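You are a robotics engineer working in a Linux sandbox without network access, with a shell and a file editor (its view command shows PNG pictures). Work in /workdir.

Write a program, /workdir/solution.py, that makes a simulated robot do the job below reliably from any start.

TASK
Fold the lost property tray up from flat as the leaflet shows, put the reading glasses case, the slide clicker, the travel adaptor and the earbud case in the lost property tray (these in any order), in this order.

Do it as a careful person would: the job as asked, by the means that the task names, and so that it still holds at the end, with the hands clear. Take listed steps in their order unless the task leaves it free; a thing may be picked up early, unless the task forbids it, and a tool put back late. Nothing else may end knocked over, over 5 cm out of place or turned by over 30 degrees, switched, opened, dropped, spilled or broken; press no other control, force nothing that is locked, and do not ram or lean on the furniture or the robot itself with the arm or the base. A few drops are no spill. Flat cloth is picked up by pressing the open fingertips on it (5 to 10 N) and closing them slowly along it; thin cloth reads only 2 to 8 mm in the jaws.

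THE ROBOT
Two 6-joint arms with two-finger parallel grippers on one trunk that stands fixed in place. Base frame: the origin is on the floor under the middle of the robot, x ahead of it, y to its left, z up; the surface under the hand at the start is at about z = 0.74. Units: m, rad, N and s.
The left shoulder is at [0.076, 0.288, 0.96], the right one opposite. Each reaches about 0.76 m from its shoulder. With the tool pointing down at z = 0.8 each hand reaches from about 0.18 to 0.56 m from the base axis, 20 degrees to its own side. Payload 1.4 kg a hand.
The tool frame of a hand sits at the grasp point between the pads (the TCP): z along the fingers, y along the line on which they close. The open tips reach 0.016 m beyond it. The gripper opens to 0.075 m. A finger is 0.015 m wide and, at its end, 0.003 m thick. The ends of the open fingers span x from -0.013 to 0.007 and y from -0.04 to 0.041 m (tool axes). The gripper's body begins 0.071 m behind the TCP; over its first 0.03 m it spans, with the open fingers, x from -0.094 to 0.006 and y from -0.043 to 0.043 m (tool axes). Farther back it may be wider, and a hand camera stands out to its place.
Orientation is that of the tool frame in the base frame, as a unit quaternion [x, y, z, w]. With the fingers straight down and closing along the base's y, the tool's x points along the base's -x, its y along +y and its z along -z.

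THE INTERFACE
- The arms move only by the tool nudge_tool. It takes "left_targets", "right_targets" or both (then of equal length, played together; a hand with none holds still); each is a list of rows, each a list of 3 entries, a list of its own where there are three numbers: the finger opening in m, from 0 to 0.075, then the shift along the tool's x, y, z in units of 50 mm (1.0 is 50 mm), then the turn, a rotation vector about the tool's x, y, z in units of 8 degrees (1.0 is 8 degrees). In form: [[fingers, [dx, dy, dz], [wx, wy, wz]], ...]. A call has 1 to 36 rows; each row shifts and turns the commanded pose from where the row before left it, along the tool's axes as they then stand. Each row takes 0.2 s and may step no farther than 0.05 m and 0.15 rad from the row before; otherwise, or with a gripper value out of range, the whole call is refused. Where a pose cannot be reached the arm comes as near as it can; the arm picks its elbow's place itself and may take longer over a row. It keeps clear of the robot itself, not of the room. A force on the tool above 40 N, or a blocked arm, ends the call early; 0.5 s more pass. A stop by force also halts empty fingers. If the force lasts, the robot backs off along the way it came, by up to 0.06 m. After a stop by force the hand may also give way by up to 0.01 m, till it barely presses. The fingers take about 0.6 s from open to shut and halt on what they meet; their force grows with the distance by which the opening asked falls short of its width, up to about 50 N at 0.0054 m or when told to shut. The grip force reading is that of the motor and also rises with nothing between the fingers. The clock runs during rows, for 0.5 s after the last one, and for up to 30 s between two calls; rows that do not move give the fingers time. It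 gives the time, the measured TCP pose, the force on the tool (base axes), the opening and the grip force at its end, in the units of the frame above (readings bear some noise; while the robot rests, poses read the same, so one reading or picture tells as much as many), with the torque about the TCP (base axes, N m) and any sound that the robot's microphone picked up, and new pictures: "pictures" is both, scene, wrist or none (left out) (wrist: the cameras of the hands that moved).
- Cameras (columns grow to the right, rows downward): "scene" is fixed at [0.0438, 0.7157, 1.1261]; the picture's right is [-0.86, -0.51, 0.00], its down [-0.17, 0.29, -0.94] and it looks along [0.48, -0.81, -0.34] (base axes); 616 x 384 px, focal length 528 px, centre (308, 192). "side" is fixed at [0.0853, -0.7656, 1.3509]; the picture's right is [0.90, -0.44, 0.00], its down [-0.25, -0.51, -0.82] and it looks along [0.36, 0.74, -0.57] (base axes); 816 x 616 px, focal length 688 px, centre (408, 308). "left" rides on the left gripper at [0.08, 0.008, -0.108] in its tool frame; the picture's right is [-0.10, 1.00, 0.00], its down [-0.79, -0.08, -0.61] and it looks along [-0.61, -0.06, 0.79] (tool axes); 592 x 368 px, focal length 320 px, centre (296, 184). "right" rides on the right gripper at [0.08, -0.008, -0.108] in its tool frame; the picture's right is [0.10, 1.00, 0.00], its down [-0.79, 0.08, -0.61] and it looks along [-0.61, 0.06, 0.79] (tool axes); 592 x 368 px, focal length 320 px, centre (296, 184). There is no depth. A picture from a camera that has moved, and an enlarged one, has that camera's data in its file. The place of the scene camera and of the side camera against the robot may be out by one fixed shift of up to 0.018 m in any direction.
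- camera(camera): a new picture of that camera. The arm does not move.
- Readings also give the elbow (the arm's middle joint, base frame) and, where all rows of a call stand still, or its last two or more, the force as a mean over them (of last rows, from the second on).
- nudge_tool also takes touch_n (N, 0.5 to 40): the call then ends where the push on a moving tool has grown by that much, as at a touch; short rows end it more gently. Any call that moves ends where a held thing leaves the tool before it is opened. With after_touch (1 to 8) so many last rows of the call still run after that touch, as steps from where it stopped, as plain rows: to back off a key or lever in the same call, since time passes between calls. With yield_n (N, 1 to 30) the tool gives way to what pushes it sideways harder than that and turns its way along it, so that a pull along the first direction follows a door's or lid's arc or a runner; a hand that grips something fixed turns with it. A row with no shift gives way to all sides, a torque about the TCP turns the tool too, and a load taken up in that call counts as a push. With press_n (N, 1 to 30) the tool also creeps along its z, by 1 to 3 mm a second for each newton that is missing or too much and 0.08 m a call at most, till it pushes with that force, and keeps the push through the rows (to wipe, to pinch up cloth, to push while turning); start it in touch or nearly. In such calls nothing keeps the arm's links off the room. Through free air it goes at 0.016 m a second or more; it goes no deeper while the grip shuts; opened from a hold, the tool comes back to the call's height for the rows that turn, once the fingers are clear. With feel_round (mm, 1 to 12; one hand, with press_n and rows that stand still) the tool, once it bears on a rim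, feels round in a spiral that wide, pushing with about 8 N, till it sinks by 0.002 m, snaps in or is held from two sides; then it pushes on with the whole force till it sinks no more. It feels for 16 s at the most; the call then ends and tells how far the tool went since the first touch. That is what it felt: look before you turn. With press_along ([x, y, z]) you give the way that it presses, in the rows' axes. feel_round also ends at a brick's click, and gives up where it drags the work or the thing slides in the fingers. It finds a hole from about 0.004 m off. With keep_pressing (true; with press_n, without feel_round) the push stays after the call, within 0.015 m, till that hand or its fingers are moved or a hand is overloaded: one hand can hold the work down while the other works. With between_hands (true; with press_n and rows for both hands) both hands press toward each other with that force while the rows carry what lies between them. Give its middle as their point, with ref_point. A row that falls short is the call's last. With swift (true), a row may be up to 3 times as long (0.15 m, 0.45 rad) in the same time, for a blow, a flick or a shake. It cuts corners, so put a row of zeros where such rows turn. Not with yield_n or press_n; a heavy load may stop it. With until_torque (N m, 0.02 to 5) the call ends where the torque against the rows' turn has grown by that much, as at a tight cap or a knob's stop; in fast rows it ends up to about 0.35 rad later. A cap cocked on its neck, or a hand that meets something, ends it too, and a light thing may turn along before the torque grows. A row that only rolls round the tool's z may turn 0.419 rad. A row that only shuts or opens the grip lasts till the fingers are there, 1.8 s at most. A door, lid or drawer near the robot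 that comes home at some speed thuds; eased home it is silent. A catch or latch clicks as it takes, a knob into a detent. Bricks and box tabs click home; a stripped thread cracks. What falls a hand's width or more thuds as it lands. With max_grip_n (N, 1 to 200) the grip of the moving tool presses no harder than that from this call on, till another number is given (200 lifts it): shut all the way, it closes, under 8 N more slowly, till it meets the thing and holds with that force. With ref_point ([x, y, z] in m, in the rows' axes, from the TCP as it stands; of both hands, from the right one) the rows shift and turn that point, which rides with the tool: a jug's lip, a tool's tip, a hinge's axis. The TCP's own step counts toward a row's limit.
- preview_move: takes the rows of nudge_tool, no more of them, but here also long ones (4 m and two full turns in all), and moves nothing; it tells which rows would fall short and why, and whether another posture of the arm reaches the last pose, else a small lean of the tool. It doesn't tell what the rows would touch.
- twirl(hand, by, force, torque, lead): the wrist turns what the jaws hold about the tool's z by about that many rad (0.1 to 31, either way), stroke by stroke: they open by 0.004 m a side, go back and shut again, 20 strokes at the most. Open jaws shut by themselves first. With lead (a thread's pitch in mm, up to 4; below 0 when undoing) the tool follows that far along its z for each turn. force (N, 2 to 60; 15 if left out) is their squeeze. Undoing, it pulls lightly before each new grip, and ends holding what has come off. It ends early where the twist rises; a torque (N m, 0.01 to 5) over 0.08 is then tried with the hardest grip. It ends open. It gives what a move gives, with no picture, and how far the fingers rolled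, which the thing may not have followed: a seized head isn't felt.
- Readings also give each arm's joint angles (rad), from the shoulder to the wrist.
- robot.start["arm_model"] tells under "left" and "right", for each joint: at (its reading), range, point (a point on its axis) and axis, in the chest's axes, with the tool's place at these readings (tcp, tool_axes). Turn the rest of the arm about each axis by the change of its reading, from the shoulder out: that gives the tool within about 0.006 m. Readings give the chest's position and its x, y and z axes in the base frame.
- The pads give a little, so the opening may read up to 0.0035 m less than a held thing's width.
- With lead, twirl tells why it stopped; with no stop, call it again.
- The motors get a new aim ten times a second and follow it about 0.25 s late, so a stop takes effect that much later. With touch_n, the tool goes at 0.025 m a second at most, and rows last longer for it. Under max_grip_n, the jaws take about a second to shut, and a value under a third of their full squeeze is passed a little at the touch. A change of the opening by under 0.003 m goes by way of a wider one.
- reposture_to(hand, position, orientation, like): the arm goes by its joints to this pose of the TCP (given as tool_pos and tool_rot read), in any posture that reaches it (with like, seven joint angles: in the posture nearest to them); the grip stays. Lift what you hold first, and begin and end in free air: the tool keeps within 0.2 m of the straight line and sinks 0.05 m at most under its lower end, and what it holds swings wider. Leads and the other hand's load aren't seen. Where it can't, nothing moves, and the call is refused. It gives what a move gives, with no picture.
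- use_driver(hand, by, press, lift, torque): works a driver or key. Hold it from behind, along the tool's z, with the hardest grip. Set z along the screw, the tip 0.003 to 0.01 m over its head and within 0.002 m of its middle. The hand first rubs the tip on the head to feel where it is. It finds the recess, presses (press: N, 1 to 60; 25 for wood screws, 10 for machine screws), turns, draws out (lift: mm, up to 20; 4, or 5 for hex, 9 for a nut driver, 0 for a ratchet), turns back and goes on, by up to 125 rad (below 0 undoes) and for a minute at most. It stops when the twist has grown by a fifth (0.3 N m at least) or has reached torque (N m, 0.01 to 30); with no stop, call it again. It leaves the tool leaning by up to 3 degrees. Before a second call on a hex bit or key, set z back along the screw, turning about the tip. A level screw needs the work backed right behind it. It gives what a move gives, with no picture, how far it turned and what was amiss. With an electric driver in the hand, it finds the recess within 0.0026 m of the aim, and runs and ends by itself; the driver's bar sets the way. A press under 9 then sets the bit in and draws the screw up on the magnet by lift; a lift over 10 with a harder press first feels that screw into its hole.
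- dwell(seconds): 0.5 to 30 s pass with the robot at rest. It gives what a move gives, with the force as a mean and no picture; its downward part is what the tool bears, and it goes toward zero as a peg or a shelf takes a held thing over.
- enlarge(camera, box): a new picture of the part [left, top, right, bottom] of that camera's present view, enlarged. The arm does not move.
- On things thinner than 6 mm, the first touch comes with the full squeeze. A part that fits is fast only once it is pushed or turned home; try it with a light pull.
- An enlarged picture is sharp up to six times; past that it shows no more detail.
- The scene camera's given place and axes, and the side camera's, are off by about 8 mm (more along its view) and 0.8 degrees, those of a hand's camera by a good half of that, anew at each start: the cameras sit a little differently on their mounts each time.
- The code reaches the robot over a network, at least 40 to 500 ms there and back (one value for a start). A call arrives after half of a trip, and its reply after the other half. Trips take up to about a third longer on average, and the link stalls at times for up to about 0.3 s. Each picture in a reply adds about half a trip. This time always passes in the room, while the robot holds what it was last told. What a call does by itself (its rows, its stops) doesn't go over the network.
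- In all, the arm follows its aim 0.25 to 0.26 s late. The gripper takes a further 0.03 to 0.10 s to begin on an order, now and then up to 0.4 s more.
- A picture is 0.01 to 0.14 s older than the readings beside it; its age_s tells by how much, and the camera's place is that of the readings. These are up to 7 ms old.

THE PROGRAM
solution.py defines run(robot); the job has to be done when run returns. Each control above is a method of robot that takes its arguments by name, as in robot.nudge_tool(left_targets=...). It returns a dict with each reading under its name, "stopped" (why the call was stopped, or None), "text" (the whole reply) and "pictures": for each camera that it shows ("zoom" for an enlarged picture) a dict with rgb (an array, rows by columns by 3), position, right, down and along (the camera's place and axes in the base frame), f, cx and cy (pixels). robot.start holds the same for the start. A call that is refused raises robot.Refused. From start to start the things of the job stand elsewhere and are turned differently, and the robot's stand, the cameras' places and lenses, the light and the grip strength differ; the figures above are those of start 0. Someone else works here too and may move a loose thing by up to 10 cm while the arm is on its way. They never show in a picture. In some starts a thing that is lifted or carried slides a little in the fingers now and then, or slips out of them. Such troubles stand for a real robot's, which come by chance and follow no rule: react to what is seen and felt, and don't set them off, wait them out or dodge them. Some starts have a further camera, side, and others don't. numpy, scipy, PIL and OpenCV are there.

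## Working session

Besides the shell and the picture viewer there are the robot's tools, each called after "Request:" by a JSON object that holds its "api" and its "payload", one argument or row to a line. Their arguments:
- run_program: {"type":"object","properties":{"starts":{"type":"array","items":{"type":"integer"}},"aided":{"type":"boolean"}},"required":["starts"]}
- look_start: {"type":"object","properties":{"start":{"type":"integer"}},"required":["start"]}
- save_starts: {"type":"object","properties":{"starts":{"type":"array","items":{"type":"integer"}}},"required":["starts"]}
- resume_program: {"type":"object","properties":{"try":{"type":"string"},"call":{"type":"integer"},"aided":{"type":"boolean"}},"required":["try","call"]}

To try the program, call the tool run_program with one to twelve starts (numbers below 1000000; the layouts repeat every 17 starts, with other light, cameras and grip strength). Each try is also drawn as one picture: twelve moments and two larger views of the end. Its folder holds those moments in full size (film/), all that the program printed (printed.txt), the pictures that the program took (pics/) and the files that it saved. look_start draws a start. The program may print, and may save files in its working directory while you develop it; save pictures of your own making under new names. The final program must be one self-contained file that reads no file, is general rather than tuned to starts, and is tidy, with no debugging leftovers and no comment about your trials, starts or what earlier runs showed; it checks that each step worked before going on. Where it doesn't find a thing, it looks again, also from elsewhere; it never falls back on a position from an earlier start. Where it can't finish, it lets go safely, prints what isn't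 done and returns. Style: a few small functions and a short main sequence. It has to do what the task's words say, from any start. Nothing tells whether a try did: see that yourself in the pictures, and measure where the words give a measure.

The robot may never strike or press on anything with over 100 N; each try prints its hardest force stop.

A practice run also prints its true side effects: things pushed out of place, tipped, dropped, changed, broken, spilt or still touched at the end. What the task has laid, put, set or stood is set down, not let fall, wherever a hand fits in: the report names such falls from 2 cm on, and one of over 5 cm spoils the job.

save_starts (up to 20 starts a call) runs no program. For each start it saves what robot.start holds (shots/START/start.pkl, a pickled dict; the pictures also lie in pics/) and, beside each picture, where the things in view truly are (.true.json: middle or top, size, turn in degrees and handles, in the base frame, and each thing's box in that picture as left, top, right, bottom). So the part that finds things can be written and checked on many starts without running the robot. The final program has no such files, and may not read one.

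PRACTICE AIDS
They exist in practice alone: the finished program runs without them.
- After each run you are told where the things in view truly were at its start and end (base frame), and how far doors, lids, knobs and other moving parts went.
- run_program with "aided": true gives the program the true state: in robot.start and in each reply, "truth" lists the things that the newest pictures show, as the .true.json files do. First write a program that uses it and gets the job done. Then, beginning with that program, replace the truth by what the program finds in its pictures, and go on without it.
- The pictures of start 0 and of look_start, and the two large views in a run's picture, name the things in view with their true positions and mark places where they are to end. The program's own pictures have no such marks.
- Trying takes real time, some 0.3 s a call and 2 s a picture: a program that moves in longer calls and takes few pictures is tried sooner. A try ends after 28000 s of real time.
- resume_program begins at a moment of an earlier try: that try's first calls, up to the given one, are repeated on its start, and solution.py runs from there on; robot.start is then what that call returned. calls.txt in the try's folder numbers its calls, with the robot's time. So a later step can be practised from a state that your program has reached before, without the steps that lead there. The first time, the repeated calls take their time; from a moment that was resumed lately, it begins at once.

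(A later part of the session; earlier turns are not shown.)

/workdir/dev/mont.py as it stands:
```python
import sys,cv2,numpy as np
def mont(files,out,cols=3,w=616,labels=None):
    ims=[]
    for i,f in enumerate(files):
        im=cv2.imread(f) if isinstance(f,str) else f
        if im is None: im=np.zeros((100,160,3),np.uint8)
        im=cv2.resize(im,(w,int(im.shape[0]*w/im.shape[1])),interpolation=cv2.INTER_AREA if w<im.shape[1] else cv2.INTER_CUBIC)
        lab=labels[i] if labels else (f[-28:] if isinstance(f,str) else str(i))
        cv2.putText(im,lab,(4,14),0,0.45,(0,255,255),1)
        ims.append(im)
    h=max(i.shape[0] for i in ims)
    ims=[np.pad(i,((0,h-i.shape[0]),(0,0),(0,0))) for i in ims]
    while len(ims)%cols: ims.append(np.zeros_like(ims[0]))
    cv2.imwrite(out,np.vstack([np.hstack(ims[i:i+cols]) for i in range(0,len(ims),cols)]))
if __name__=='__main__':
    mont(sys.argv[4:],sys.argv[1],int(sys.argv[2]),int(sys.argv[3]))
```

```bash
cd /workdir; ls; ls dev; wc -l dev/*.py; cat dev/b.sh dev/l.sh; cat dev/core.py
```

```text
dev
pics
runs
shots
solution.py
start0
b.sh
cal1.py
cal2.py
calout.pkl
col.py
core.py
dbg.py
dims.py
dry.py
e1.py
e10.py
e11.py
e12.py
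e13.py
e14.py
e15.py
e16.py
e17.py
e18.py
e19.py
e2.py
e3.py
e4.py
e5.py
e6.py
e7.py
e8.py
e9.py
kin.py
l.sh
lib0.py
m1.png
mont.py
reach.py
rect.py
summ.py
tips.py
vis.py
   14 dev/cal1.py
   35 dev/cal2.py
   24 dev/col.py
  192 dev/core.py
   46 dev/dbg.py
   14 dev/dims.py
   39 dev/dry.py
   24 dev/e1.py
   36 dev/e10.py
   23 dev/e11.py
   28 dev/e12.py
   37 dev/e13.py
   31 dev/e14.py
   25 dev/e15.py
   45 dev/e16.py
   86 dev/e17.py
   20 dev/e18.py
  111 dev/e19.py
   20 dev/e2.py
   13 dev/e3.py
   18 dev/e4.py
   17 dev/e5.py
   15 dev/e6.py
   18 dev/e7.py
   28 dev/e8.py
   29 dev/e9.py
   23 dev/kin.py
   67 dev/lib0.py
   16 dev/mont.py
   13 dev/reach.py
   10 dev/rect.py
   10 dev/summ.py
   44 dev/tips.py
  110 dev/vis.py
 1281 total
#!/bin/bash
cd /workdir; cat dev/vis.py dev/core.py dev/dbg.py dev/$1.py > solution.py; shift
for s in "$@"; do python3 dev/dry.py $s 2>&1 | tail -12; done
#!/bin/bash
cd /workdir; R=$(ls -d runs/* | tail -1); [ -n "$3" ] && R=$(ls -d runs/*_start$3 | tail -1); echo $R; cut -c1-${W:-220} $R/log.txt; tail -5 $R/printed.txt; ls $R/z*.png >/dev/null 2>&1 && python3 dev/mont.py dev/m1.png ${1:-4} ${2:-400} $R/z*.png
DOWN=np.diag([-1.,1,-1]); JOINTS=[0,1,3,4,5,6]
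SAG=np.radians([0,0.1,0.05,0.75,1.0,0]); LAG=np.radians([0.14,0.28,0.15,0.25,0.18,0.24])
def turn(axis,a):
    x,y,z=axis; K=np.array([[0,-z,y],[z,0,-x],[-y,x,0]]); return np.eye(3)+np.sin(a)*K+(1-np.cos(a))*K@K
def rotvec(R): return Rot.from_matrix(R).as_rotvec()
def tool(yaw=0,tx=0,ty=0):
    """fingers down, camera looking along yaw, then leant so that the fingers point tx, ty degrees along x, y"""
    return rv(np.radians([ty,-tx,0]))@Rz(yaw)@DOWN
KP=np.array([76,76,76,10.5,10.5,11.]); FLEX=np.radians([0.1,0.1,0.05,0.75,1.0,0.5]); NOLOAD=np.zeros(6)
class Unreachable(Exception): pass
class Arm:
    def __init__(s,name,start):
        m=start['arm_model'][name]; s.name=name; s.side=1 if name=='left' else -1
        chest=np.array(start['chest position'])
        s.at=np.array(m['at'])[JOINTS]; s.lo,s.hi=np.array(m['range'])[JOINTS].T
        s.pts=np.array(m['point'])[JOINTS]+chest; ax=np.array(m['axis'])[JOINTS]; s.ax=ax/np.linalg.norm(ax,axis=1)[:,None]
        s.tcp=np.array(m['tcp'])+chest; s.axes=Rot.from_matrix(np.array(m['tool_axes']).T).as_matrix()
        s.err=np.zeros(12); s.read(start); s.gap=min(0.075,s.width); s.sync()
    def fk(s,q):
        R,t,P,A=np.eye(3),np.zeros(3),[],[]
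        for p,a,d in zip(s.pts,s.ax,q-s.at):
            P.append(R@p+t); A.append(R@a); r=turn(a,d); t=t+R@(p-r@p); R=R@r
        return R@s.tcp+t,R@s.axes,np.array(P),np.array(A)
    def ik(s,p,R,q):
        for _ in range(30):
            a,B,P,A=s.fk(q); e=np.r_[p-a,0.2*rotvec(R@B.T)]
            if e@e<1e-10: return q
            Jm=np.vstack([np.cross(A,a-P).T,0.2*A.T]); d=np.linalg.solve(Jm.T@Jm+1e-5*np.eye(6),Jm.T@e)
            q=q+d*min(1,0.4/np.abs(d).max())
        return None
    def sag(s,q):
        p,R,P,A=s.fk(q); tau=np.zeros(6)
        for c,m,j in(((P[1]+P[2])/2,1.4,2),((P[2]+P[3])/2,1.0,3),(P[4],0.8,4),(p+R@[-0.044,0,-0.11],0.9,6)):
            tau[:j]+=(A[:j]*np.cross(c-P[:j],[0,0,-9.8*m])).sum(1)
        return SAG*tau
    def read(s,r):
        n=s.name; s.seen=np.array(r[n+'_tool_pos']),Rot.from_quat(r[n+'_tool_rot']).as_matrix()
        q=np.array(r[n+'_joint angles'])[JOINTS]; k=s.ik(*s.seen,q); s.q=q if k is None else k
        s.width=r[n+'_finger_gap']; s.force=np.array(r[n+'_wrist_force'])
    def true(s):
        return s.fk(s.q+s.sag(s.q)+s.err[:6]-FLEX*KP*(s.qc+s.trim-s.q)*s.load.any())[:2]
    def sync(s): s.cmd=s.seen; s.qc=s.q; s.trim=np.zeros(6); s.load=NOLOAD; s.goal=s.true()
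    def torques(s,q,load):
        p,R,P,A=s.fk(q); return np.cross(A,p-P)@load[:3]+A@load[3:]
    def joints(s,p,R,q=None,margin=0.02,load=NOLOAD):
        q=s.ik(p,R,s.qc if q is None else q)
        if q is None: return None
        q=q-s.err[:6]-s.sag(q)+(1/KP+FLEX)*s.torques(q,load)
        return q if (q>s.lo+margin).all() and (q<s.hi-margin).all() else None
def between(a,b,f): return a[0]+f*(b[0]-a[0]),rv(f*rotvec(b[1]@a[1].T))@a[1]
STIFF=[]
class Rig:
    def __init__(s,robot):
        s.robot=robot; s.r=robot.start; s.left,s.right=s.arms=[Arm(n,robot.start) for n in('left','right')]
        s.pose=None; s.ang={}; s.truth={}; s.note(s.r)
    def note(s,r):
        for t in r.get('truth',[]): s.truth[t['name'].replace('lost property tray','').strip() or 'tray']=t
    def W(s,x,y,z): return np.array([s.pose[0],s.pose[1],TABLE])+Rz(s.pose[2])@[x,y,z]
    def local(s,p): return Rz(-s.pose[2])@(p-[s.pose[0],s.pose[1],TABLE])
    def at(s,x,y,z,R,gap=None,off=(0,0,0.016),push=(0,0,0),twist=(0,0,0)):
        T=Rz(s.pose[2]); R=T@R; F=T@push; return s.W(x,y,z)-R@off,R,gap,np.r_[F,T@twist+np.cross(R@off,F)]
    def path(s,arm,ways,step,ang):
        a,g,q,la,out=arm.goal,arm.gap,arm.qc,arm.load,[]
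        for w in ways:
            b=(a[0] if w[0] is None else np.array(w[0],float),a[1] if w[1] is None else w[1]); gg=g if w[2] is None else w[2]
            lb=w[3] if len(w)>3 else NOLOAD
            n=max(1,int(np.ceil(max(np.linalg.norm(lb-la)/5,np.linalg.norm(lb[3:]-la[3:])/0.4,np.linalg.norm(b[0]-a[0])/step,np.linalg.norm(rotvec(b[1]@a[1].T))/ang))))
            for i in range(1,n+1):
                q=arm.joints(*between(a,b,i/n),q,load=la+(lb-la)*i/n)
                if q is None: raise Unreachable(f'{arm.name} hand cannot reach {between(a,b,i/n)[0].round(3)}')
                out.append((q,gg))
            a,g,la=b,gg,lb
        return out,(a,la)
    def play(s,paths,hold=0,**kw):
        n=max(map(len,paths.values()))+hold; rows={}
        for arm,path in paths.items():
            rows[arm]=[]
            for q,g in path+path[-1:]*(n-len(path)):
                p,R=arm.cmd; arm.cmd=arm.fk(q+arm.trim)[:2]; arm.qc=q; arm.gap=g
                rows[arm].append([float(np.clip(g,0,0.075)),(R.T@(arm.cmd[0]-p)/0.05).round(6).tolist(),(rotvec(R.T@arm.cmd[1])/np.radians(8)).round(6).tolist()])
        pics=kw.pop('pictures','none')
        for i in range(0,n,36):
            s.r=s.robot.nudge_tool(**{a.name+'_targets':r[i:i+36] for a,r in rows.items()},pictures=pics if i+36>=n else 'none',**kw); s.note(s.r)
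            for a in s.arms: a.read(s.r); STIFF.append(np.r_[a.qc+a.trim-a.q,a.torques(a.q,np.r_[a.force,s.r[a.name+'_wrist_torque']])])
            short=[k for k in s.r if 'out of reach' in k or 'short' in k]
            for k in s.r:
                if 'sound' in k or 'heard' in k: print('SOUND',k,s.r[k])
            if s.r['stopped'] or short:
                print('STOP',s.r['stopped'],[(k,s.r[k]) for k in short])
                for a in paths: a.sync()
                return False
        return True
    def go(s,plans,step=0.03,ang=0.11,**kw):
        paths={}; goals={}
        for arm,w in plans.items(): paths[arm],goals[arm]=s.path(arm,[w] if isinstance(w,tuple) else w,step,ang)
        for arm in goals: arm.goal,arm.load=goals[arm]
        return s.play(paths,**kw)
    def swing(s,plans,**kw):
        """by the joints, through free air"""
        paths={}
        for arm,(p,R,g,*_) in plans.items():
            q=arm.joints(p,R)
            if q is None: raise Unreachable(f'{arm.name} hand cannot reach {np.round(p,3)}')
            arm.trim=np.zeros(6); arm.load=NOLOAD; g=arm.gap if g is None else g
            for n in range(1,99):
                Q=[arm.qc+(q-arm.qc)*i/n for i in range(n+1)]; F=[arm.fk(k) for k in Q]
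                if all(np.linalg.norm(a[0]-b[0])<0.038 and np.linalg.norm(rotvec(a[1].T@b[1]))<0.125 for a,b in zip(F,F[1:])): break
            paths[arm]=[(k,g) for k in Q[1:]]; arm.goal=np.array(p,float),R
        return s.play(paths,**kw)
    def settle(s,arms,tol=0.001,tries=3):
        for _ in range(tries):
            todo=[a for a in arms if np.linalg.norm(a.fk(a.q)[0]-a.fk(a.qc)[0])>tol]
            if not todo: break
            for a in todo: a.trim=np.clip(a.trim+a.qc-a.q,-0.012,0.012)
            s.play({a:[(a.qc,a.gap)] for a in todo})
    def shot(s,arm):
        r=s.r if arm.name in s.r.get('pictures',{}) else s.robot.camera(camera=arm.name); s.note(r)
        pic=r['pictures'][arm.name]; pic.update(arm=arm,q=arm.q,gap=arm.width,sag=arm.sag(arm.q),tool=arm.fk(arm.q)[:2]); return pic
def hand_cam(pic,err,slack=np.zeros(6)):
    """the true tool pose and camera pose of a hand's picture"""
    p0,R0=pic['tool']; c,C=cam_of(pic); p,R=pic['arm'].fk(pic['q']+pic['sag']+err[:6]+slack)[:2]
    return (p,R),(p+R@(R0.T@(c-p0)+err[6:9]),R@rv(err[9:])@R0.T@C)
def find_tip(rgb,uv,w=45):
    x0,y0=int(uv[0]-w),int(uv[1]-w); v=rgb[y0:y0+2*w+15,x0:x0+2*w].max(2).astype(np.float32)
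    v=cv2.resize(v,None,fx=3,fy=3,interpolation=cv2.INTER_LINEAR)
    n,lab=cv2.connectedComponents((v<62).astype(np.uint8)); low=lab[-1][lab[-1]>0]
    if not len(low): return None
    ys,xs=np.nonzero(lab==np.bincount(low).argmax()); top=ys.min()
    if top<9 or top>len(v)-30 or np.ptp(xs[ys<top+24])>45: return None
    cx=int(xs[ys<top+9].mean()); col=v[top-9:top+15,cx]; mid=(col[0]+col[-1])/2
    y=top-9+np.interp(-mid,-np.minimum.accumulate(col),np.arange(24))
    return np.array([x0+(xs[(ys>y+3)&(ys<y+9)].mean()-1)/3,y0+(y-1)/3])
def tip_marks(pics):
    out=[]
    for sg in(1,-1):
        P=np.array([0.0055,sg*(pics[0]['gap']/2+0.0015),0.0155]); p,R=pics[0]['tool']
        T=find_tip(np.percentile([k['rgb'] for k in pics],65,axis=0),proj(pics[0],cam_of(pics[0]),p+R@P))
        if T is not None and np.isfinite(T).all(): out.append((P,T))
    return out
def coarse_blank(pics):
    cell=0.005; X,Y=np.meshgrid(np.arange(0,0.95,cell),np.arange(-0.65,0.65,cell),indexing='ij')
    P=np.stack([X,Y,0*X+TABLE],-1); vote=np.zeros(X.shape,np.float32)
    for pic in pics:
        card,table,_=classify(pic['rgb']); cam=cam_of(pic); uv=proj(pic,cam,P).astype(np.float32)
        vote+=cv2.remap(card.astype(np.float32)-table,uv[...,0],uv[...,1],cv2.INTER_LINEAR)*((P-cam[0])@cam[1][:,2]>0.05)
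    best=(-1e9,)
    for psi in range(-90,90,2):
        m=np.zeros((121,121),np.uint8)
        for k in NAMES: cv2.fillPoly(m,[((PANELS[k][3]@Rz(psi).T)[:,1::-1]/cell+60).round().astype(np.int32)],1)
        t=2*m.astype(np.float32)-cv2.dilate(m,np.ones((13,13),np.uint8))
        _,v,_,(j,i)=cv2.minMaxLoc(cv2.filter2D(vote,-1,t,borderType=cv2.BORDER_CONSTANT)); best=max(best,(v,X[i,j],Y[i,j],psi))
    return np.array(best[1:],float)
ERR_SD=np.r_[.008,.015,.015,.05,.035,.035,[.005]*3,[.009]*3]; SLACK_SD=np.radians([.15,.1,.1,.3,.3,.25])
def calibrate(g,pics):
    marks={a:tip_marks([p for p in pics if p['arm'] is a]) for a in g.arms}
    def part(x,p): i=3+12*g.arms.index(p['arm']); return x[i:i+12]
    def model(x):
        return (*frames(x[:3],{}),[hand_cam(p,part(x,p),x[27+6*i:33+6*i] if len(x)>27 else 0)[1] for i,p in enumerate(pics)])
    def extra(x):
        out=[]
        for a in g.arms:
            p=next(k for k in pics if k['arm'] is a); (t,R),cam=hand_cam(p,part(x,p))
            out+=[(proj(p,cam,t+R@P)-uv)/0.7 for P,uv in marks[a]]
        return np.concatenate(out+[[]])
    sd=np.r_[.02,.02,4,ERR_SD,ERR_SD]; x0=np.r_[g.pose,np.zeros(24)]
    x,info=fit(pics,model,x0,sd,(45,45,30,20,12),extra=extra)
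    pad=np.zeros(6*len(pics))
    x,info=fit(pics,model,np.r_[x,pad],np.r_[sd,np.tile(SLACK_SD,len(pics))],(8,4),np.r_[x0,pad],extra)
    g.pose=x[:3]
    for i,a in enumerate(g.arms): a.err=x[3+12*i:15+12*i]; a.goal=a.true()
    print('CAL',g.pose,info['inl'],info['tot'],round(info['rms'],2),[len(m) for m in marks.values()],[(np.degrees(a.err[:6]).round(1),(a.err[6:9]*1e3).round(1)) for a in g.arms])
    return model(x)
def view(arm,target,dist,yaw,lean):
    """tool pose whose camera, lean degrees off straight down, has target in the clear part of its picture"""
    R=Rz(yaw)@rv([0,np.radians(20-lean),0])@DOWN
    return np.array(target)-R@(np.array([0.08,0,-0.108])+dist*np.array([-np.sin(0.35),0,np.cos(0.35)])),R,0.075
def home(arm): return np.array([0.27,0.3*arm.side,0.96]),DOWN,0.075
def reachable_view(arm,target,dist,yaw,leans):
    for d in(dist,dist-0.03,dist-0.06):
        for lean in leans:
            v=view(arm,target,d,yaw,lean)
            if v[0][2]>TABLE+0.1 and v[0][0]>0.17 and arm.joints(*v[:2],arm.at,0.08) is not None: return v
def survey(g):
    g.pose=coarse_blank(list(g.robot.start['pictures'].values())); print('coarse',g.pose)
    g.swing({a:home(a) for a in g.arms}); pics=[]
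    for a in g.arms:
        for x,y,dist,yaw in((0,0.13,0.34,-5),(0,0.05,0.33,-45),(0,0.1,0.3,-85),(-0.03,0.17,0.26,-45),(0.04,0.17,0.26,10)):
            v=reachable_view(a,g.W(x,y*a.side,0),dist,yaw*a.side,(10,20,30,40,50))
            if v: g.swing({a:v},hold=2,pictures='wrist'); pics.append(g.shot(a))
        g.swing({a:home(a)})
    g.calpics=pics
    return calibrate(g,pics)
```

```bash
cd /workdir; cat dev/vis.py; cat dev/dbg.py; cat dev/e19.py
```

```text
import numpy as np, cv2
from scipy.spatial.transform import Rotation as Rot
from scipy.ndimage import map_coordinates
def rv(v): return Rot.from_rotvec(v).as_matrix()
def Rz(a): return rv([0,0,np.radians(a)])
TABLE=0.74; HALF=0.0015
def tray_panels():
    """name: (parent, hinge point, hinge axis, outline); flat blank, x across, y along, in m"""
    P={'floor':(None,(0,0),(0,0,1),[(76.5,-123.3),(76.5,123.3),(-76.5,123.3),(-76.5,-123.3)])}
    for a in(1,-1):
        P['wall',a]=('floor',(76.5*a,0),(0,-a,0),[(76.5*a,-120),(129.3*a,-120),(129.3*a,120),(76.5*a,120)])
        P['outer',a]=('floor',(0,123.3*a),(a,0,0),[(77.5,123.3*a),(77.5,176.3*a),(-77.5,176.3*a),(-77.5,123.3*a)])
        P['top',a]=(('outer',a),(0,176.3*a),(a,0,0),[(73.5,176.3*a),(73.3,183*a),(-73.3,183*a),(-73.5,176.3*a)])
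        P['inner',a]=(('top',a),(0,183*a),(a,0,0),[(x,y*a) for x,y in[(73.3,183),(70.2,233),(55,233),(54,236),(28,236),(27,233),(-27,233),(-28,236),(-54,236),(-55,233),(-70.2,233),(-73.3,183)]])
        for b in(1,-1):
            P['ear',a,b]=(('wall',a),(0,119.9*b),(b,0,0),[(x*a,y*b) for x,y in[(79.5,120),(127.5,120),(123.7,167),(111,191.3),(82.8,191.3),(79.5,188)]])
    out={}
    for k,(par,h,ax,poly) in P.items():
        poly=np.array(poly)/1000
        if cv2.contourArea(poly.astype(np.float32),True)<0: poly=poly[::-1]
        out[k]=(par,np.array([h[0]/1000,h[1]/1000,0]),np.array(ax,float),np.c_[poly,np.zeros(len(poly))])
    return out
PANELS=tray_panels(); NAMES=list(PANELS)
def edge_samples(step=0.005):
    S=[]
    for i,k in enumerate(NAMES):
        poly=PANELS[k][3]; loops=[poly]
        if k=='floor':
            for a in(1,-1):
                for b in(1,-1):
                    q=np.array([(24.5*a,114.3*b,0),(56*a,114.3*b,0),(56*a,118.8*b,0),(24.5*a,118.8*b,0)])/1000
                    loops.append(q if a*b<0 else q[::-1])
        for lp in loops[:1]:
            for p,q in zip(lp,np.roll(lp,-1,0)):
                L=np.linalg.norm(q-p); n=int(L/step); t=(q-p)/L
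                for s in(np.arange(n)+.5)/max(n,1): S.append([i,*(p+s*(q-p)),*t,t[1],-t[0],0])
    S=np.array(S); return S[:,0].astype(int),S[:,1:4],S[:,4:7],S[:,7:10]
SI,SP,ST,SN=edge_samples()
def frames(pose,ang):
    F={'floor':(Rz(pose[2]),np.array([pose[0],pose[1],TABLE+HALF]))}
    for k in NAMES[1:]:
        par,h,ax,_=PANELS[k]; R,t=F[par]; r=rv(ax*np.radians(ang.get(k,0)))
        F[k]=(R@r,t+R@(h-r@h))
    return np.array([F[k][0] for k in NAMES]),np.array([F[k][1] for k in NAMES])
def cam_of(pic): return np.array(pic['position']),np.array([pic['right'],pic['down'],pic['along']]).T
def proj(pic,cam,P):
    d=(P-cam[0])@cam[1]; z=np.maximum(d[...,2:],0.01)
    return d[...,:2]/z*pic['f']+[pic['cx']-.5,pic['cy']-.5]
def classify(rgb):
    im=cv2.GaussianBlur(rgb.astype(np.float32),(0,0),0.7)+3; L=np.log(im)
    rg=L[...,0]-L[...,1]; gb=L[...,1]-L[...,2]; v=im.max(2)
    w=(v>90)&(rg+gb<0.42)&(rg+gb>0.05)
    w0=(np.median(rg[w]),np.median(gb[w])) if w.sum()>2000 else (0.05,0.2)
    rg=rg-w0[0]; gb=gb-w0[1]
    card=(rg>0.08)&(rg<0.32)&(rg+gb>0.2)&(gb>0.08)&(v>42)
    table=(np.abs(rg)<0.09)&(np.abs(rg+gb)<=0.2)&(v>62)
    return card,table,np.log(rgb.astype(np.float32).sum(2)+30)
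def cover(pic,cam,Rs,ts,sc=1):
    H,W=pic['rgb'].shape[:2]; m=np.zeros((H,W),np.uint8)
    for k,R,t in zip(NAMES,Rs,ts):
        for s in(-HALF,0,HALF):
            cv2.fillPoly(m,[np.clip(proj(pic,cam,(PANELS[k][3]+[0,0,s])@R.T+t)*16,-3e5,3e5).round().astype(np.int32)],1,shift=4)
    return m
def points(Rs,ts,idx,side): return np.einsum('nij,nj->ni',Rs[SI[idx]],SP[idx]+side[:,None]*[0,0,HALF])+ts[SI[idx]]
def match(pic,cam,Rs,ts,reach):
    """silhouette samples of the model and where the picture has them"""
    if 'cls' not in pic: pic['cls']=classify(pic['rgb'])
    card,table,lum=pic['cls']; H,W=card.shape; idx=np.arange(len(SI)); one=np.ones(len(SI))
    a,b=proj(pic,cam,points(Rs,ts,idx,one)),proj(pic,cam,points(Rs,ts,idx,-one))
    P=points(Rs,ts,idx,0*one); m=proj(pic,cam,P)
    t=proj(pic,cam,P+0.002*np.einsum('nij,nj->ni',Rs[SI],ST))-m; o=proj(pic,cam,P+0.002*np.einsum('nij,nj->ni',Rs[SI],SN))-m
    n=np.c_[t[:,1],-t[:,0]]/(np.linalg.norm(t,axis=1)[:,None]+1e-9); n*=np.sign((n*o).sum(1))[:,None]
    side=np.sign(((a-b)*n).sum(1)); uv=np.where(side[:,None]>0,a,b)
    ok=(uv>2).all(1)&(uv[:,0]<W-3)&(uv[:,1]<H-3)&(((P-cam[0])@cam[1])[:,2]>0.04)
    cov=cover(pic,cam,Rs,ts)
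    for d in(2.5,5): ok&=map_coordinates(cov,(uv+d*n).T[::-1],order=0)==0
    idx,uv,n,side=idx[ok],uv[ok],n[ok],side[ok]
    w=max(3,reach//3); s=np.arange(-reach-w-3,reach+w+3); g=(uv[:,None]+s[None,:,None]*n[:,None]).transpose(2,0,1)[::-1]
    C,T=[np.cumsum(map_coordinates(x.astype(np.float32),g,order=0),1) for x in(card,table)]
    j=np.arange(w+3,len(s)-w-3)
    inn=(C[:,j-2]-C[:,j-2-w])/w; out=(T[:,j+w]-T[:,j])/w
    sc=np.minimum(inn,out)+0.2*(inn+out)-0.25*(T[:,j]-T[:,j-2])/2-0.15*np.abs(s[j])/reach
    best=sc.argmax(1); r=np.arange(len(idx)); good=np.minimum(inn,out)[r,best]>0.6
    fine=s[j[best]][:,None]+np.arange(-3,3.6,0.5)
    Lp=map_coordinates(lum,(uv[:,None]+fine[...,None]*n[:,None]).transpose(2,0,1)[::-1],order=1,mode='nearest')
    gr=np.maximum(np.diff(Lp,axis=1),0)**3+1e-12; d=(gr*(fine[:,1:]-0.25)).sum(1)/gr.sum(1)
    return idx[good],side[good],(uv+d[:,None]*n)[good],n[good],len(idx)
def fit(pics,model,x0,sigma,reaches=(40,25,12,6,4),mean=None,extra=lambda x:np.zeros(0)):
    """model(x) -> (Rs, ts, cams)"""
    x=np.array(x0,float); mean=x.copy() if mean is None else mean; sigma=np.array(sigma,float)
    for reach in reaches:
        Rs,ts,cams=model(x); M=[match(p,c,Rs,ts,reach) for p,c in zip(pics,cams)]
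        def res(x):
            Rs,ts,cams=model(x)
            return np.concatenate([((proj(p,c,points(Rs,ts,m[0],m[1]))-m[2])*m[3]).sum(1) for p,c,m in zip(pics,cams,M)])
        r=res(x); Jm=np.array([(res(x+0.01*sigma*e)-r)/0.01 for e in np.eye(len(x))]).T
        re=extra(x); Je=np.array([(extra(x+0.01*sigma*e)-re)/0.01 for e in np.eye(len(x))]).T
        d=np.zeros(len(x)); k=max(0.8,reach/6)
        for it in range(8):
            e=r+Jm@d; w=1/(1+(e/(k*(3 if it<2 else 1)))**2)/(2*k)**2
            A=Jm.T@(w[:,None]*Jm)+Je.T@Je+np.eye(len(x)); d=-np.linalg.solve(A,Jm.T@(w*r)+Je.T@re+(x-mean)/sigma)
        x=x+d*sigma
    e=res(x); return x,dict(n=len(e),inl=int((np.abs(e)<1.5).sum()),tot=sum(m[4] for m in M),rms=float(np.median(np.abs(e))) if len(e) else 9,sd=np.sqrt(np.diag(np.linalg.inv(A)))*sigma,M=M,A=A)
def draw(pic,cam,Rs,ts,M=None):
    im=np.clip(pic['rgb'][...,::-1]*1.3,0,255).astype(np.uint8).copy()
    for k,R,t in zip(NAMES,Rs,ts):
        cv2.polylines(im,[np.clip(proj(pic,cam,PANELS[k][3]@R.T+t)*16,-3e5,3e5).round().astype(np.int32)],True,(0,255,0),1,cv2.LINE_AA,shift=4)
    if M is not None:
        for p in M[2]: cv2.circle(im,tuple(p.round().astype(int)),1,(0,0,255),-1)
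    return im
import pickle
from PIL import Image
np.set_printoptions(precision=4,suppress=True,linewidth=200)
LOG=open('log.txt','w')
def print(*a): LOG.write(' '.join(map(str,a))+'\n'); LOG.flush()
def tkey(g,k):
    flip=(g.truth['tray']['yaw']-g.pose[2])%360>180; w=k.split()
    a={'back':'N','front':'F'} if not flip else {'back':'F','front':'N'}; b={'right':'L','left':'R'} if not flip else {'right':'R','left':'L'}
    if w[-1]=='ear': return 'e'+a[w[1]]+b[w[0]]
    if len(w)==2: return a[w[0]]
    return {'outer':'o','wall':'t','inner':'i'}[w[1]]+b[w[0]]
def state(g):
    t=g.truth['tray']; d=g.local(np.array(t['centre']))*1000
    return ' '.join(sorted(f"{tkey(g,k)}={t['now']:.1f}" for k,t in g.truth.items() if 'now' in t and abs(t['now'])>0.25))+f" | tray {d[0]:.0f},{d[1]:.0f},{d[2]:.0f} {(t['yaw']-g.pose[2])%180-90:.0f} tilt {t['tilt']}"
def show(g,a,tag='',off=(0,0,0.016)):
    p,R=a.true(); f=lambda p,R:(g.local(p+R@np.array(off))*1000).round(0).astype(int)
    print(tag,a.name[0],'tip',f(p,R),'aim',f(*a.goal),'gap',round(a.width*1000),'|',state(g))
def zoom(g,P,half,name,cam='scene'):
    c=g.robot.start['pictures'][cam]; H,W=c['rgb'].shape[:2]; u,v=proj(c,cam_of(c),np.array(P)); w=half*c['f']/((P-c['position'])@c['along']); h=w*H/W
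    r=g.robot.enlarge(camera=cam,box=[int(max(0,u-w)),int(max(0,v-h)),int(min(W,u+w)),int(min(H,v+h))]); g.note(r)
    Image.fromarray(r['pictures']['zoom']['rgb']).save(f'z{len(ZN):02d}_{name}.png'); ZN.append(1)
def snap(g,a,name):
    pic=g.shot(a); Image.fromarray(pic['rgb']).save(f'z{len(ZN):02d}_{name}.png'); ZN.append(1); return pic
ZN=[]
def keep(pic): return {k:(v.name if k=='arm' else v) for k,v in pic.items() if k!='cls'}
def refit(g):
    "aided: follow the blank's true movement"
    t=g.truth['tray']; now=np.r_[t['centre'][:2],t['yaw']%180-90]
    if hasattr(g,'t0'): g.pose=g.pose+now-g.t0
    g.t0=now
def sh(g,A,t):
    p,R=A.true(); print(t,[(g.local(p+R@[0,k*A.width/2,0.016])*1000).round().astype(int).tolist() for k in(1,-1)],round(A.width*1e3,1),g.r[A.name+'_grip_force'],(Rz(-g.pose[2])@A.force).round().astype(int),state(g))
def ang(g,key):
    if key not in [tkey(g,k) for k,t in g.truth.items() if "now" in t]: return 0
    return next(t['now'] for k,t in g.truth.items() if 'now' in t and tkey(g,k)==key)
def brief(g,A,key):
    f=Rz(-g.pose[2])@A.force
    return f"{ang(g,key):.0f}°/{A.width*1e3:.0f}mm/{g.r[A.name+'_grip_force']:.0f}N/({f[0]:.0f},{f[1]:.0f},{f[2]:.0f})"
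SHOTS=[]
def peek(g,A,tag):
    "aided stand-in for the camera: keeps the picture and the truth"
    pic=g.shot(A); refit(g); k=keep(pic); k.update(tag=tag,err=A.err,pose=g.pose.copy(),ang={tkey(g,n):t['now'] for n,t in g.truth.items() if 'now' in t}); SHOTS.append(k)
    pickle.dump(SHOTS,open('shots.pkl','wb'))
def tipzoom(g,A,name):
    r=g.robot.enlarge(camera=A.name,box=[166,60,426,222]); g.note(r)
    Image.fromarray(r['pictures']['zoom']['rgb']).save(f'z{len(ZN):02d}_{name}.png'); ZN.append(1)
sin=lambda a:np.sin(np.radians(a)); cos=lambda a:np.cos(np.radians(a))
def rise(g,A,dz,**kw): g.go({A:(A.goal[0]+[0,0,dz],A.goal[1],None)},**kw)
def tip(g,A,off):
    p,R=A.true(); return g.local(p+R@np.array(off))
def wall_pose(g,A,a,Y):
    yaw=-90*A.side; sg=-np.sign(tool(yaw)[0,1]*a)
    def P(d,z,rho,gap,w=None,down=0,M=0,inw=0,finger=1):
        return g.at(a*(0.0765-d),Y,z,tool(yaw,a*rho),gap,(0,finger*sg*(gap if w is None else w)/2,0.016),(-a*inw,0,-down),(0,-a*M,0))
    return P,sg
def first(g,A,a,Y,N=25,inw=3):
    P,sg=wall_pose(g,A,a,Y); key='F' if a>0 else 'N'; e=-0.053
    g.go({A:[P(e-0.011,0.05,-6,0.075,finger=-1),P(e-0.011,0.009,-6,0.075,finger=-1)]},hold=1,max_grip_n=200)
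    g.go({A:[P(e-0.011,0,-6,0.075,down=4,finger=-1),P(e+0.003,0,-6,0.075,down=3,inw=2,finger=-1)]},step=0.006)
    x=a*tip(g,A,(0,-sg*0.0375,0.016))[0]-0.1293; L=[f'edge {x*1e3:.0f}',brief(g,A,key)]; x=min(x,0)
    g.go({A:[P(0.019-x,0.003,-2.4,0.072,None,14,-0.4,1),P(0.016-x,0.003,-2.4,0.069,None,N,-0.1,inw)]},hold=1); L.append(brief(g,A,key))
    W=[P(max(w-0.053,0)-x,0.003,r,w,None,N,min(0.3,0.1+0.012*r),inw) for w,r in zip(np.arange(0.0658,0.045,-0.0032),(2,6,11,16,21,26,31))]
    g.go({A:W[:4]}); L.append(brief(g,A,key)); g.go({A:W[4:]}); L.append(brief(g,A,key))
    g.go({A:[P(-x,0.003,15,0.075,0.053,N-10),P(-x,0.003,5,0.075,down=5),P(-x,0.06,0,0.075)]},ang=0.13)
    return L
def cycle(g,A,a,Y,rest,S=15,N=24,inw=3):
    Q,sg=wall_pose(g,A,a,Y); key='F' if a>0 else 'N'; d=min(0.068-0.053*cos(rest),0.03)
    P=lambda *k,d=d,**kw:Q(d,*k,**kw)
    def width(rho):
        h=0.053*sin(rest)+d*sin(max(rho,0)); return d*cos(rho)+(np.sqrt(0.053**2-h*h) if h<0.043 and rest<40 else 0.003)
    g.go({A:[P(0.06,-1,0.075),P(0.011,-1,0.075)]},hold=1,max_grip_n=S); g.settle([A]); L=[]
    g.go({A:P(0.003,-1,0.075,down=N-4)}); g.go({A:P(0.003,-1,0.0,width(0),N,0,2)},hold=5)
    L.append(brief(g,A,key))
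    for rs in((3,8,15),(22,30),(37,42)):
        g.go({A:[P(0.003,r,0,width(r),N,min(0.3,0.1+0.012*r),inw) for r in rs]},ang=0.06); L.append(brief(g,A,key))
        if A.width<0.02: break
    w=A.width
    if w<0.02 and rest>10:
        top=62 if a>0 else 54
        while top>30 and A.joints(*P(0.003,top,0,d=0)[:2],load=P(0.003,top,0,0,14,0.7,d=0)[3]) is None: top-=2
        g.go({A:P(0.003,rs[-1],0,0.002,16,0.6,d=0.003)},hold=2,max_grip_n=200); L.append(brief(g,A,key))
        g.go({A:P(0.004,top,0,0.002,14,0.7,d=0.003)},hold=1); L.append(f'top {top} '+brief(g,A,key))
        g.go({A:[P(0.003,10,0,0.002,8,0.2,d=0.002),P(0.003,-8,0,0.002,4,d=0.002)]}); g.go({A:P(0.01,-5,0.05,d=0.02)},hold=2); rise(g,A,0.06)
    else: g.go({A:[P(0.003,max(rs[-1]-15,0),0.075,w,N-8),P(0.003,10,0.075,down=10),P(0.003,0,0.075,down=4),P(0.06,0,0.075)]},ang=0.13)
    return L
def wall(g,A,a):
    Y=0.095*A.side; key='F' if a>0 else 'N'; g.swing({A:g.at(a*0.06,Y,0.11,tool(-90*A.side),0.075)})
    for i in range(9):
        g.go({A:wall_pose(g,A,a,Y)[0](0.04,0.11,10,0.075)},hold=2,pictures='both'); peek(g,A,'wall'); rest=ang(g,key); print('  ->',rest,g.pose)
        if rest>64: break
        print(key,*(first(g,A,a,Y) if rest<5 else cycle(g,A,a,Y,rest)))
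def hold(g,B,x,y,n=18,f=(0,0)):
    H=lambda z,n=0,f=(0,0):g.at(x,y,z,tool(0,5,-12*B.side),0.004,push=(*f,-n))
    g.swing({B:H(0.1)}); g.go({B:[H(0.012),H(0.003,n,f)]},step=0.02); sh(g,B,'hold'); return H
def ear(g,A,a,top=150):
    b=A.side; key='e'+('F' if a>0 else 'N')+('L' if b>0 else 'R'); w=max(ang(g,key[1]),50); l=0.055
    def P(phi,gap,z=0.03,out=0,yaw=None):
        yaw=b*(90-phi) if a<0 else -b*(90-phi)
        return g.at(a*(0.0765+out-l*sin(phi)),b*(0.12+l*cos(phi)),z,tool(np.clip(yaw*b,-100,78)*b),gap,twist=(0,0,0))
    out=0.038*cos(w)/sin(w)
    g.swing({A:P(0,0.05,0.12,out)},hold=1,pictures='both'); peek(g,A,'ear')
    g.go({A:P(0,0.05,0.03,out)},hold=1); g.go({A:P(8,0,0.03,out/2)},hold=4); L=[brief(g,A,key)]
    for ps in((25,45,65,85),(105,120,135,top)): g.go({A:[P(p,0) for p in ps]},ang=0.13); L.append(brief(g,A,key))
    g.go({A:[P(p,0) for p in(130,110,88)]},ang=0.13); g.go({A:P(88,0.03,0.03,out/2)},hold=1); g.go({A:P(88,0.03,0.11)})
    print(key,' '.join(L),'->',state(g)); refit(g)
def end(g,A):
    b=A.side; ks=[k+('L' if b>0 else 'R') for k in'oti']; ref=[1]
    off=lambda x,gap:(x,b*gap/2 if ref[0] else -b*(gap/2+0.003),0.016)
    def P(u,z,F=(0,0),roll=0,twist=0,lean=0,gap=0.075,x=0,M=0):
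        R=rv(np.radians([-b*lean,0,0]))@Rz(b*twist)@tool(0,roll)
        return g.at(0,b*(0.1233+u),z,R,gap,off(x,gap),(0,-b*F[0],-F[1]),(b*M,0,0))
    def S(t,x=0):
        q=tip(g,A,off(x,A.width))*1e3; f=Rz(-g.pose[2])@A.force
        print(t,f'u={b*q[1]-123.3:.0f} z={q[2]:.0f} gap={A.width*1e3:.1f} F=({-b*f[1]:.0f},{f[2]:.0f})',[round(ang(g,k)) for k in ks],state(g).split('|')[1])
    heel=dict(x=-0.007,twist=-8,lean=5)
    g.swing({A:P(0.13,0.12)},hold=1,pictures='both'); peek(g,A,'end')
    for i in range(3):
        g.go({A:P(0.121,0.01,roll=-3,**heel)},hold=1)
        g.go({A:P(0.121,0,(0,3),-3,**heel)},step=0.005); z0=tip(g,A,off(-0.007,0.075))[2]
        g.go({A:P(0.11,z0,(4,0.5),-3,**heel)},step=0.005,hold=1); S('push',-0.007); z=z0+0.011
        for k in range(3):
            g.go({A:P(0.11,z,(3.5,-0.5),-3,**heel)},step=0.004); miss=z0+0.01-tip(g,A,off(-0.007,0.075))[2]; S('lift',-0.007)
            if miss<0.002: break
            z+=miss
        g.go({A:P(0.11,z,(3.5,-0.5),35,**heel)}); S('roll',0.006)
        g.go({A:P(0.11,z-0.006,(3,-0.5),35,8,22,x=0.006)}); S('swap',0.006)
        g.go({A:[P(0.104,0.024,(2,-0.7),25,4,28,x=0.006),P(0.09,0.045,(2,-0.7),10,0,28,x=0.006)]},step=0.012); S('up',0.006)
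        if ang(g,ks[0])>5: break
        g.go({A:P(0.13,0.06)})
    for w in(P(0.066,0.06,(2.5,-0.5),lean=25),P(0.035,0.07,(3,0),lean=18),P(0.005,0.075,(4,0.7),lean=10)):
        g.go({A:w},step=0.015,hold=1); S(' ')
    g.go({A:[P(0.05,0.07,(1,0),lean=10),P(0.1,0.085),P(0.13,0.12)]},hold=1,pictures='both'); peek(g,A,'raised'); S('free'); ref[0]=0
    g.go({A:[P(0.11,0.09,gap=0.01,lean=20),P(0.095,0.05,gap=0.01,lean=25)]},hold=1); S('behind')
    for w in(P(0.066,0.06,(1.5,0),lean=25,gap=0.01),P(0.04,0.074,(2.5,0),lean=22,gap=0.01),P(0.01,0.083,(3.3,0.7),lean=20),P(-0.02,0.08,(3.8,2.5),lean=18),
             P(-0.036,0.062,(3,5),lean=15),P(-0.038,0.047,(2,6),lean=10),P(-0.038,0.04,(3,6),lean=8,gap=0.045),P(-0.033,0.022,(3,5),lean=3,gap=0.035)):
        g.go({A:w},step=0.015,hold=1); S(' ')
    zoom(g,g.W(0,0.12*b,0.04),0.17,'rolled','side' if b<0 else 'scene')
    g.go({A:P(-0.011,0.016,(1,4),gap=0.0,M=0.3)},hold=5,max_grip_n=18); S('pinch')
    g.go({A:P(-0.011,0.012,(0,14),lean=-4,gap=0.0,M=0.3)},hold=2); S('press')
    g.go({A:P(-0.025,0.02,gap=0.04)},hold=2,max_grip_n=200); S('open'); g.go({A:P(-0.025,0.12,gap=0.04)},hold=1,pictures='both'); peek(g,A,'locked'); print(state(g))
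    zoom(g,g.W(0,0.12*b,0.04),0.17,'done','side' if b<0 else 'scene')
def run(robot):
    g=Rig(robot); survey(g); L,R=g.arms; print(state(g)); refit(g); A=L if g.pose[1]+0.003*g.pose[2]>0 else R; Y=0.095*A.side
    for a in(1,-1): wall(g,A,a)
    g.swing({A:home(A)})
    for A,B in((L,R),(R,L)):
        H=hold(g,B,0,0.11 if A is L and 0 else B.side*(0.11 if A is L else 0.16))
        for a in(-1,1):
            try: ear(g,A,a)
            except Unreachable as e: print(e)
        g.go({B:H(0.1)}); g.swing({a:home(a) for a in g.arms})
    zoom(g,g.W(0,0,0.04),0.25,'ears','side')
    for A,B in((L,R),(R,L)):
        H=hold(g,B,0,0.06*B.side,18,(0,2*A.side))
        try: end(g,A)
        except Unreachable as e: print(e)
        g.go({B:H(0.1)}); g.swing({a:home(a) for a in g.arms})
```

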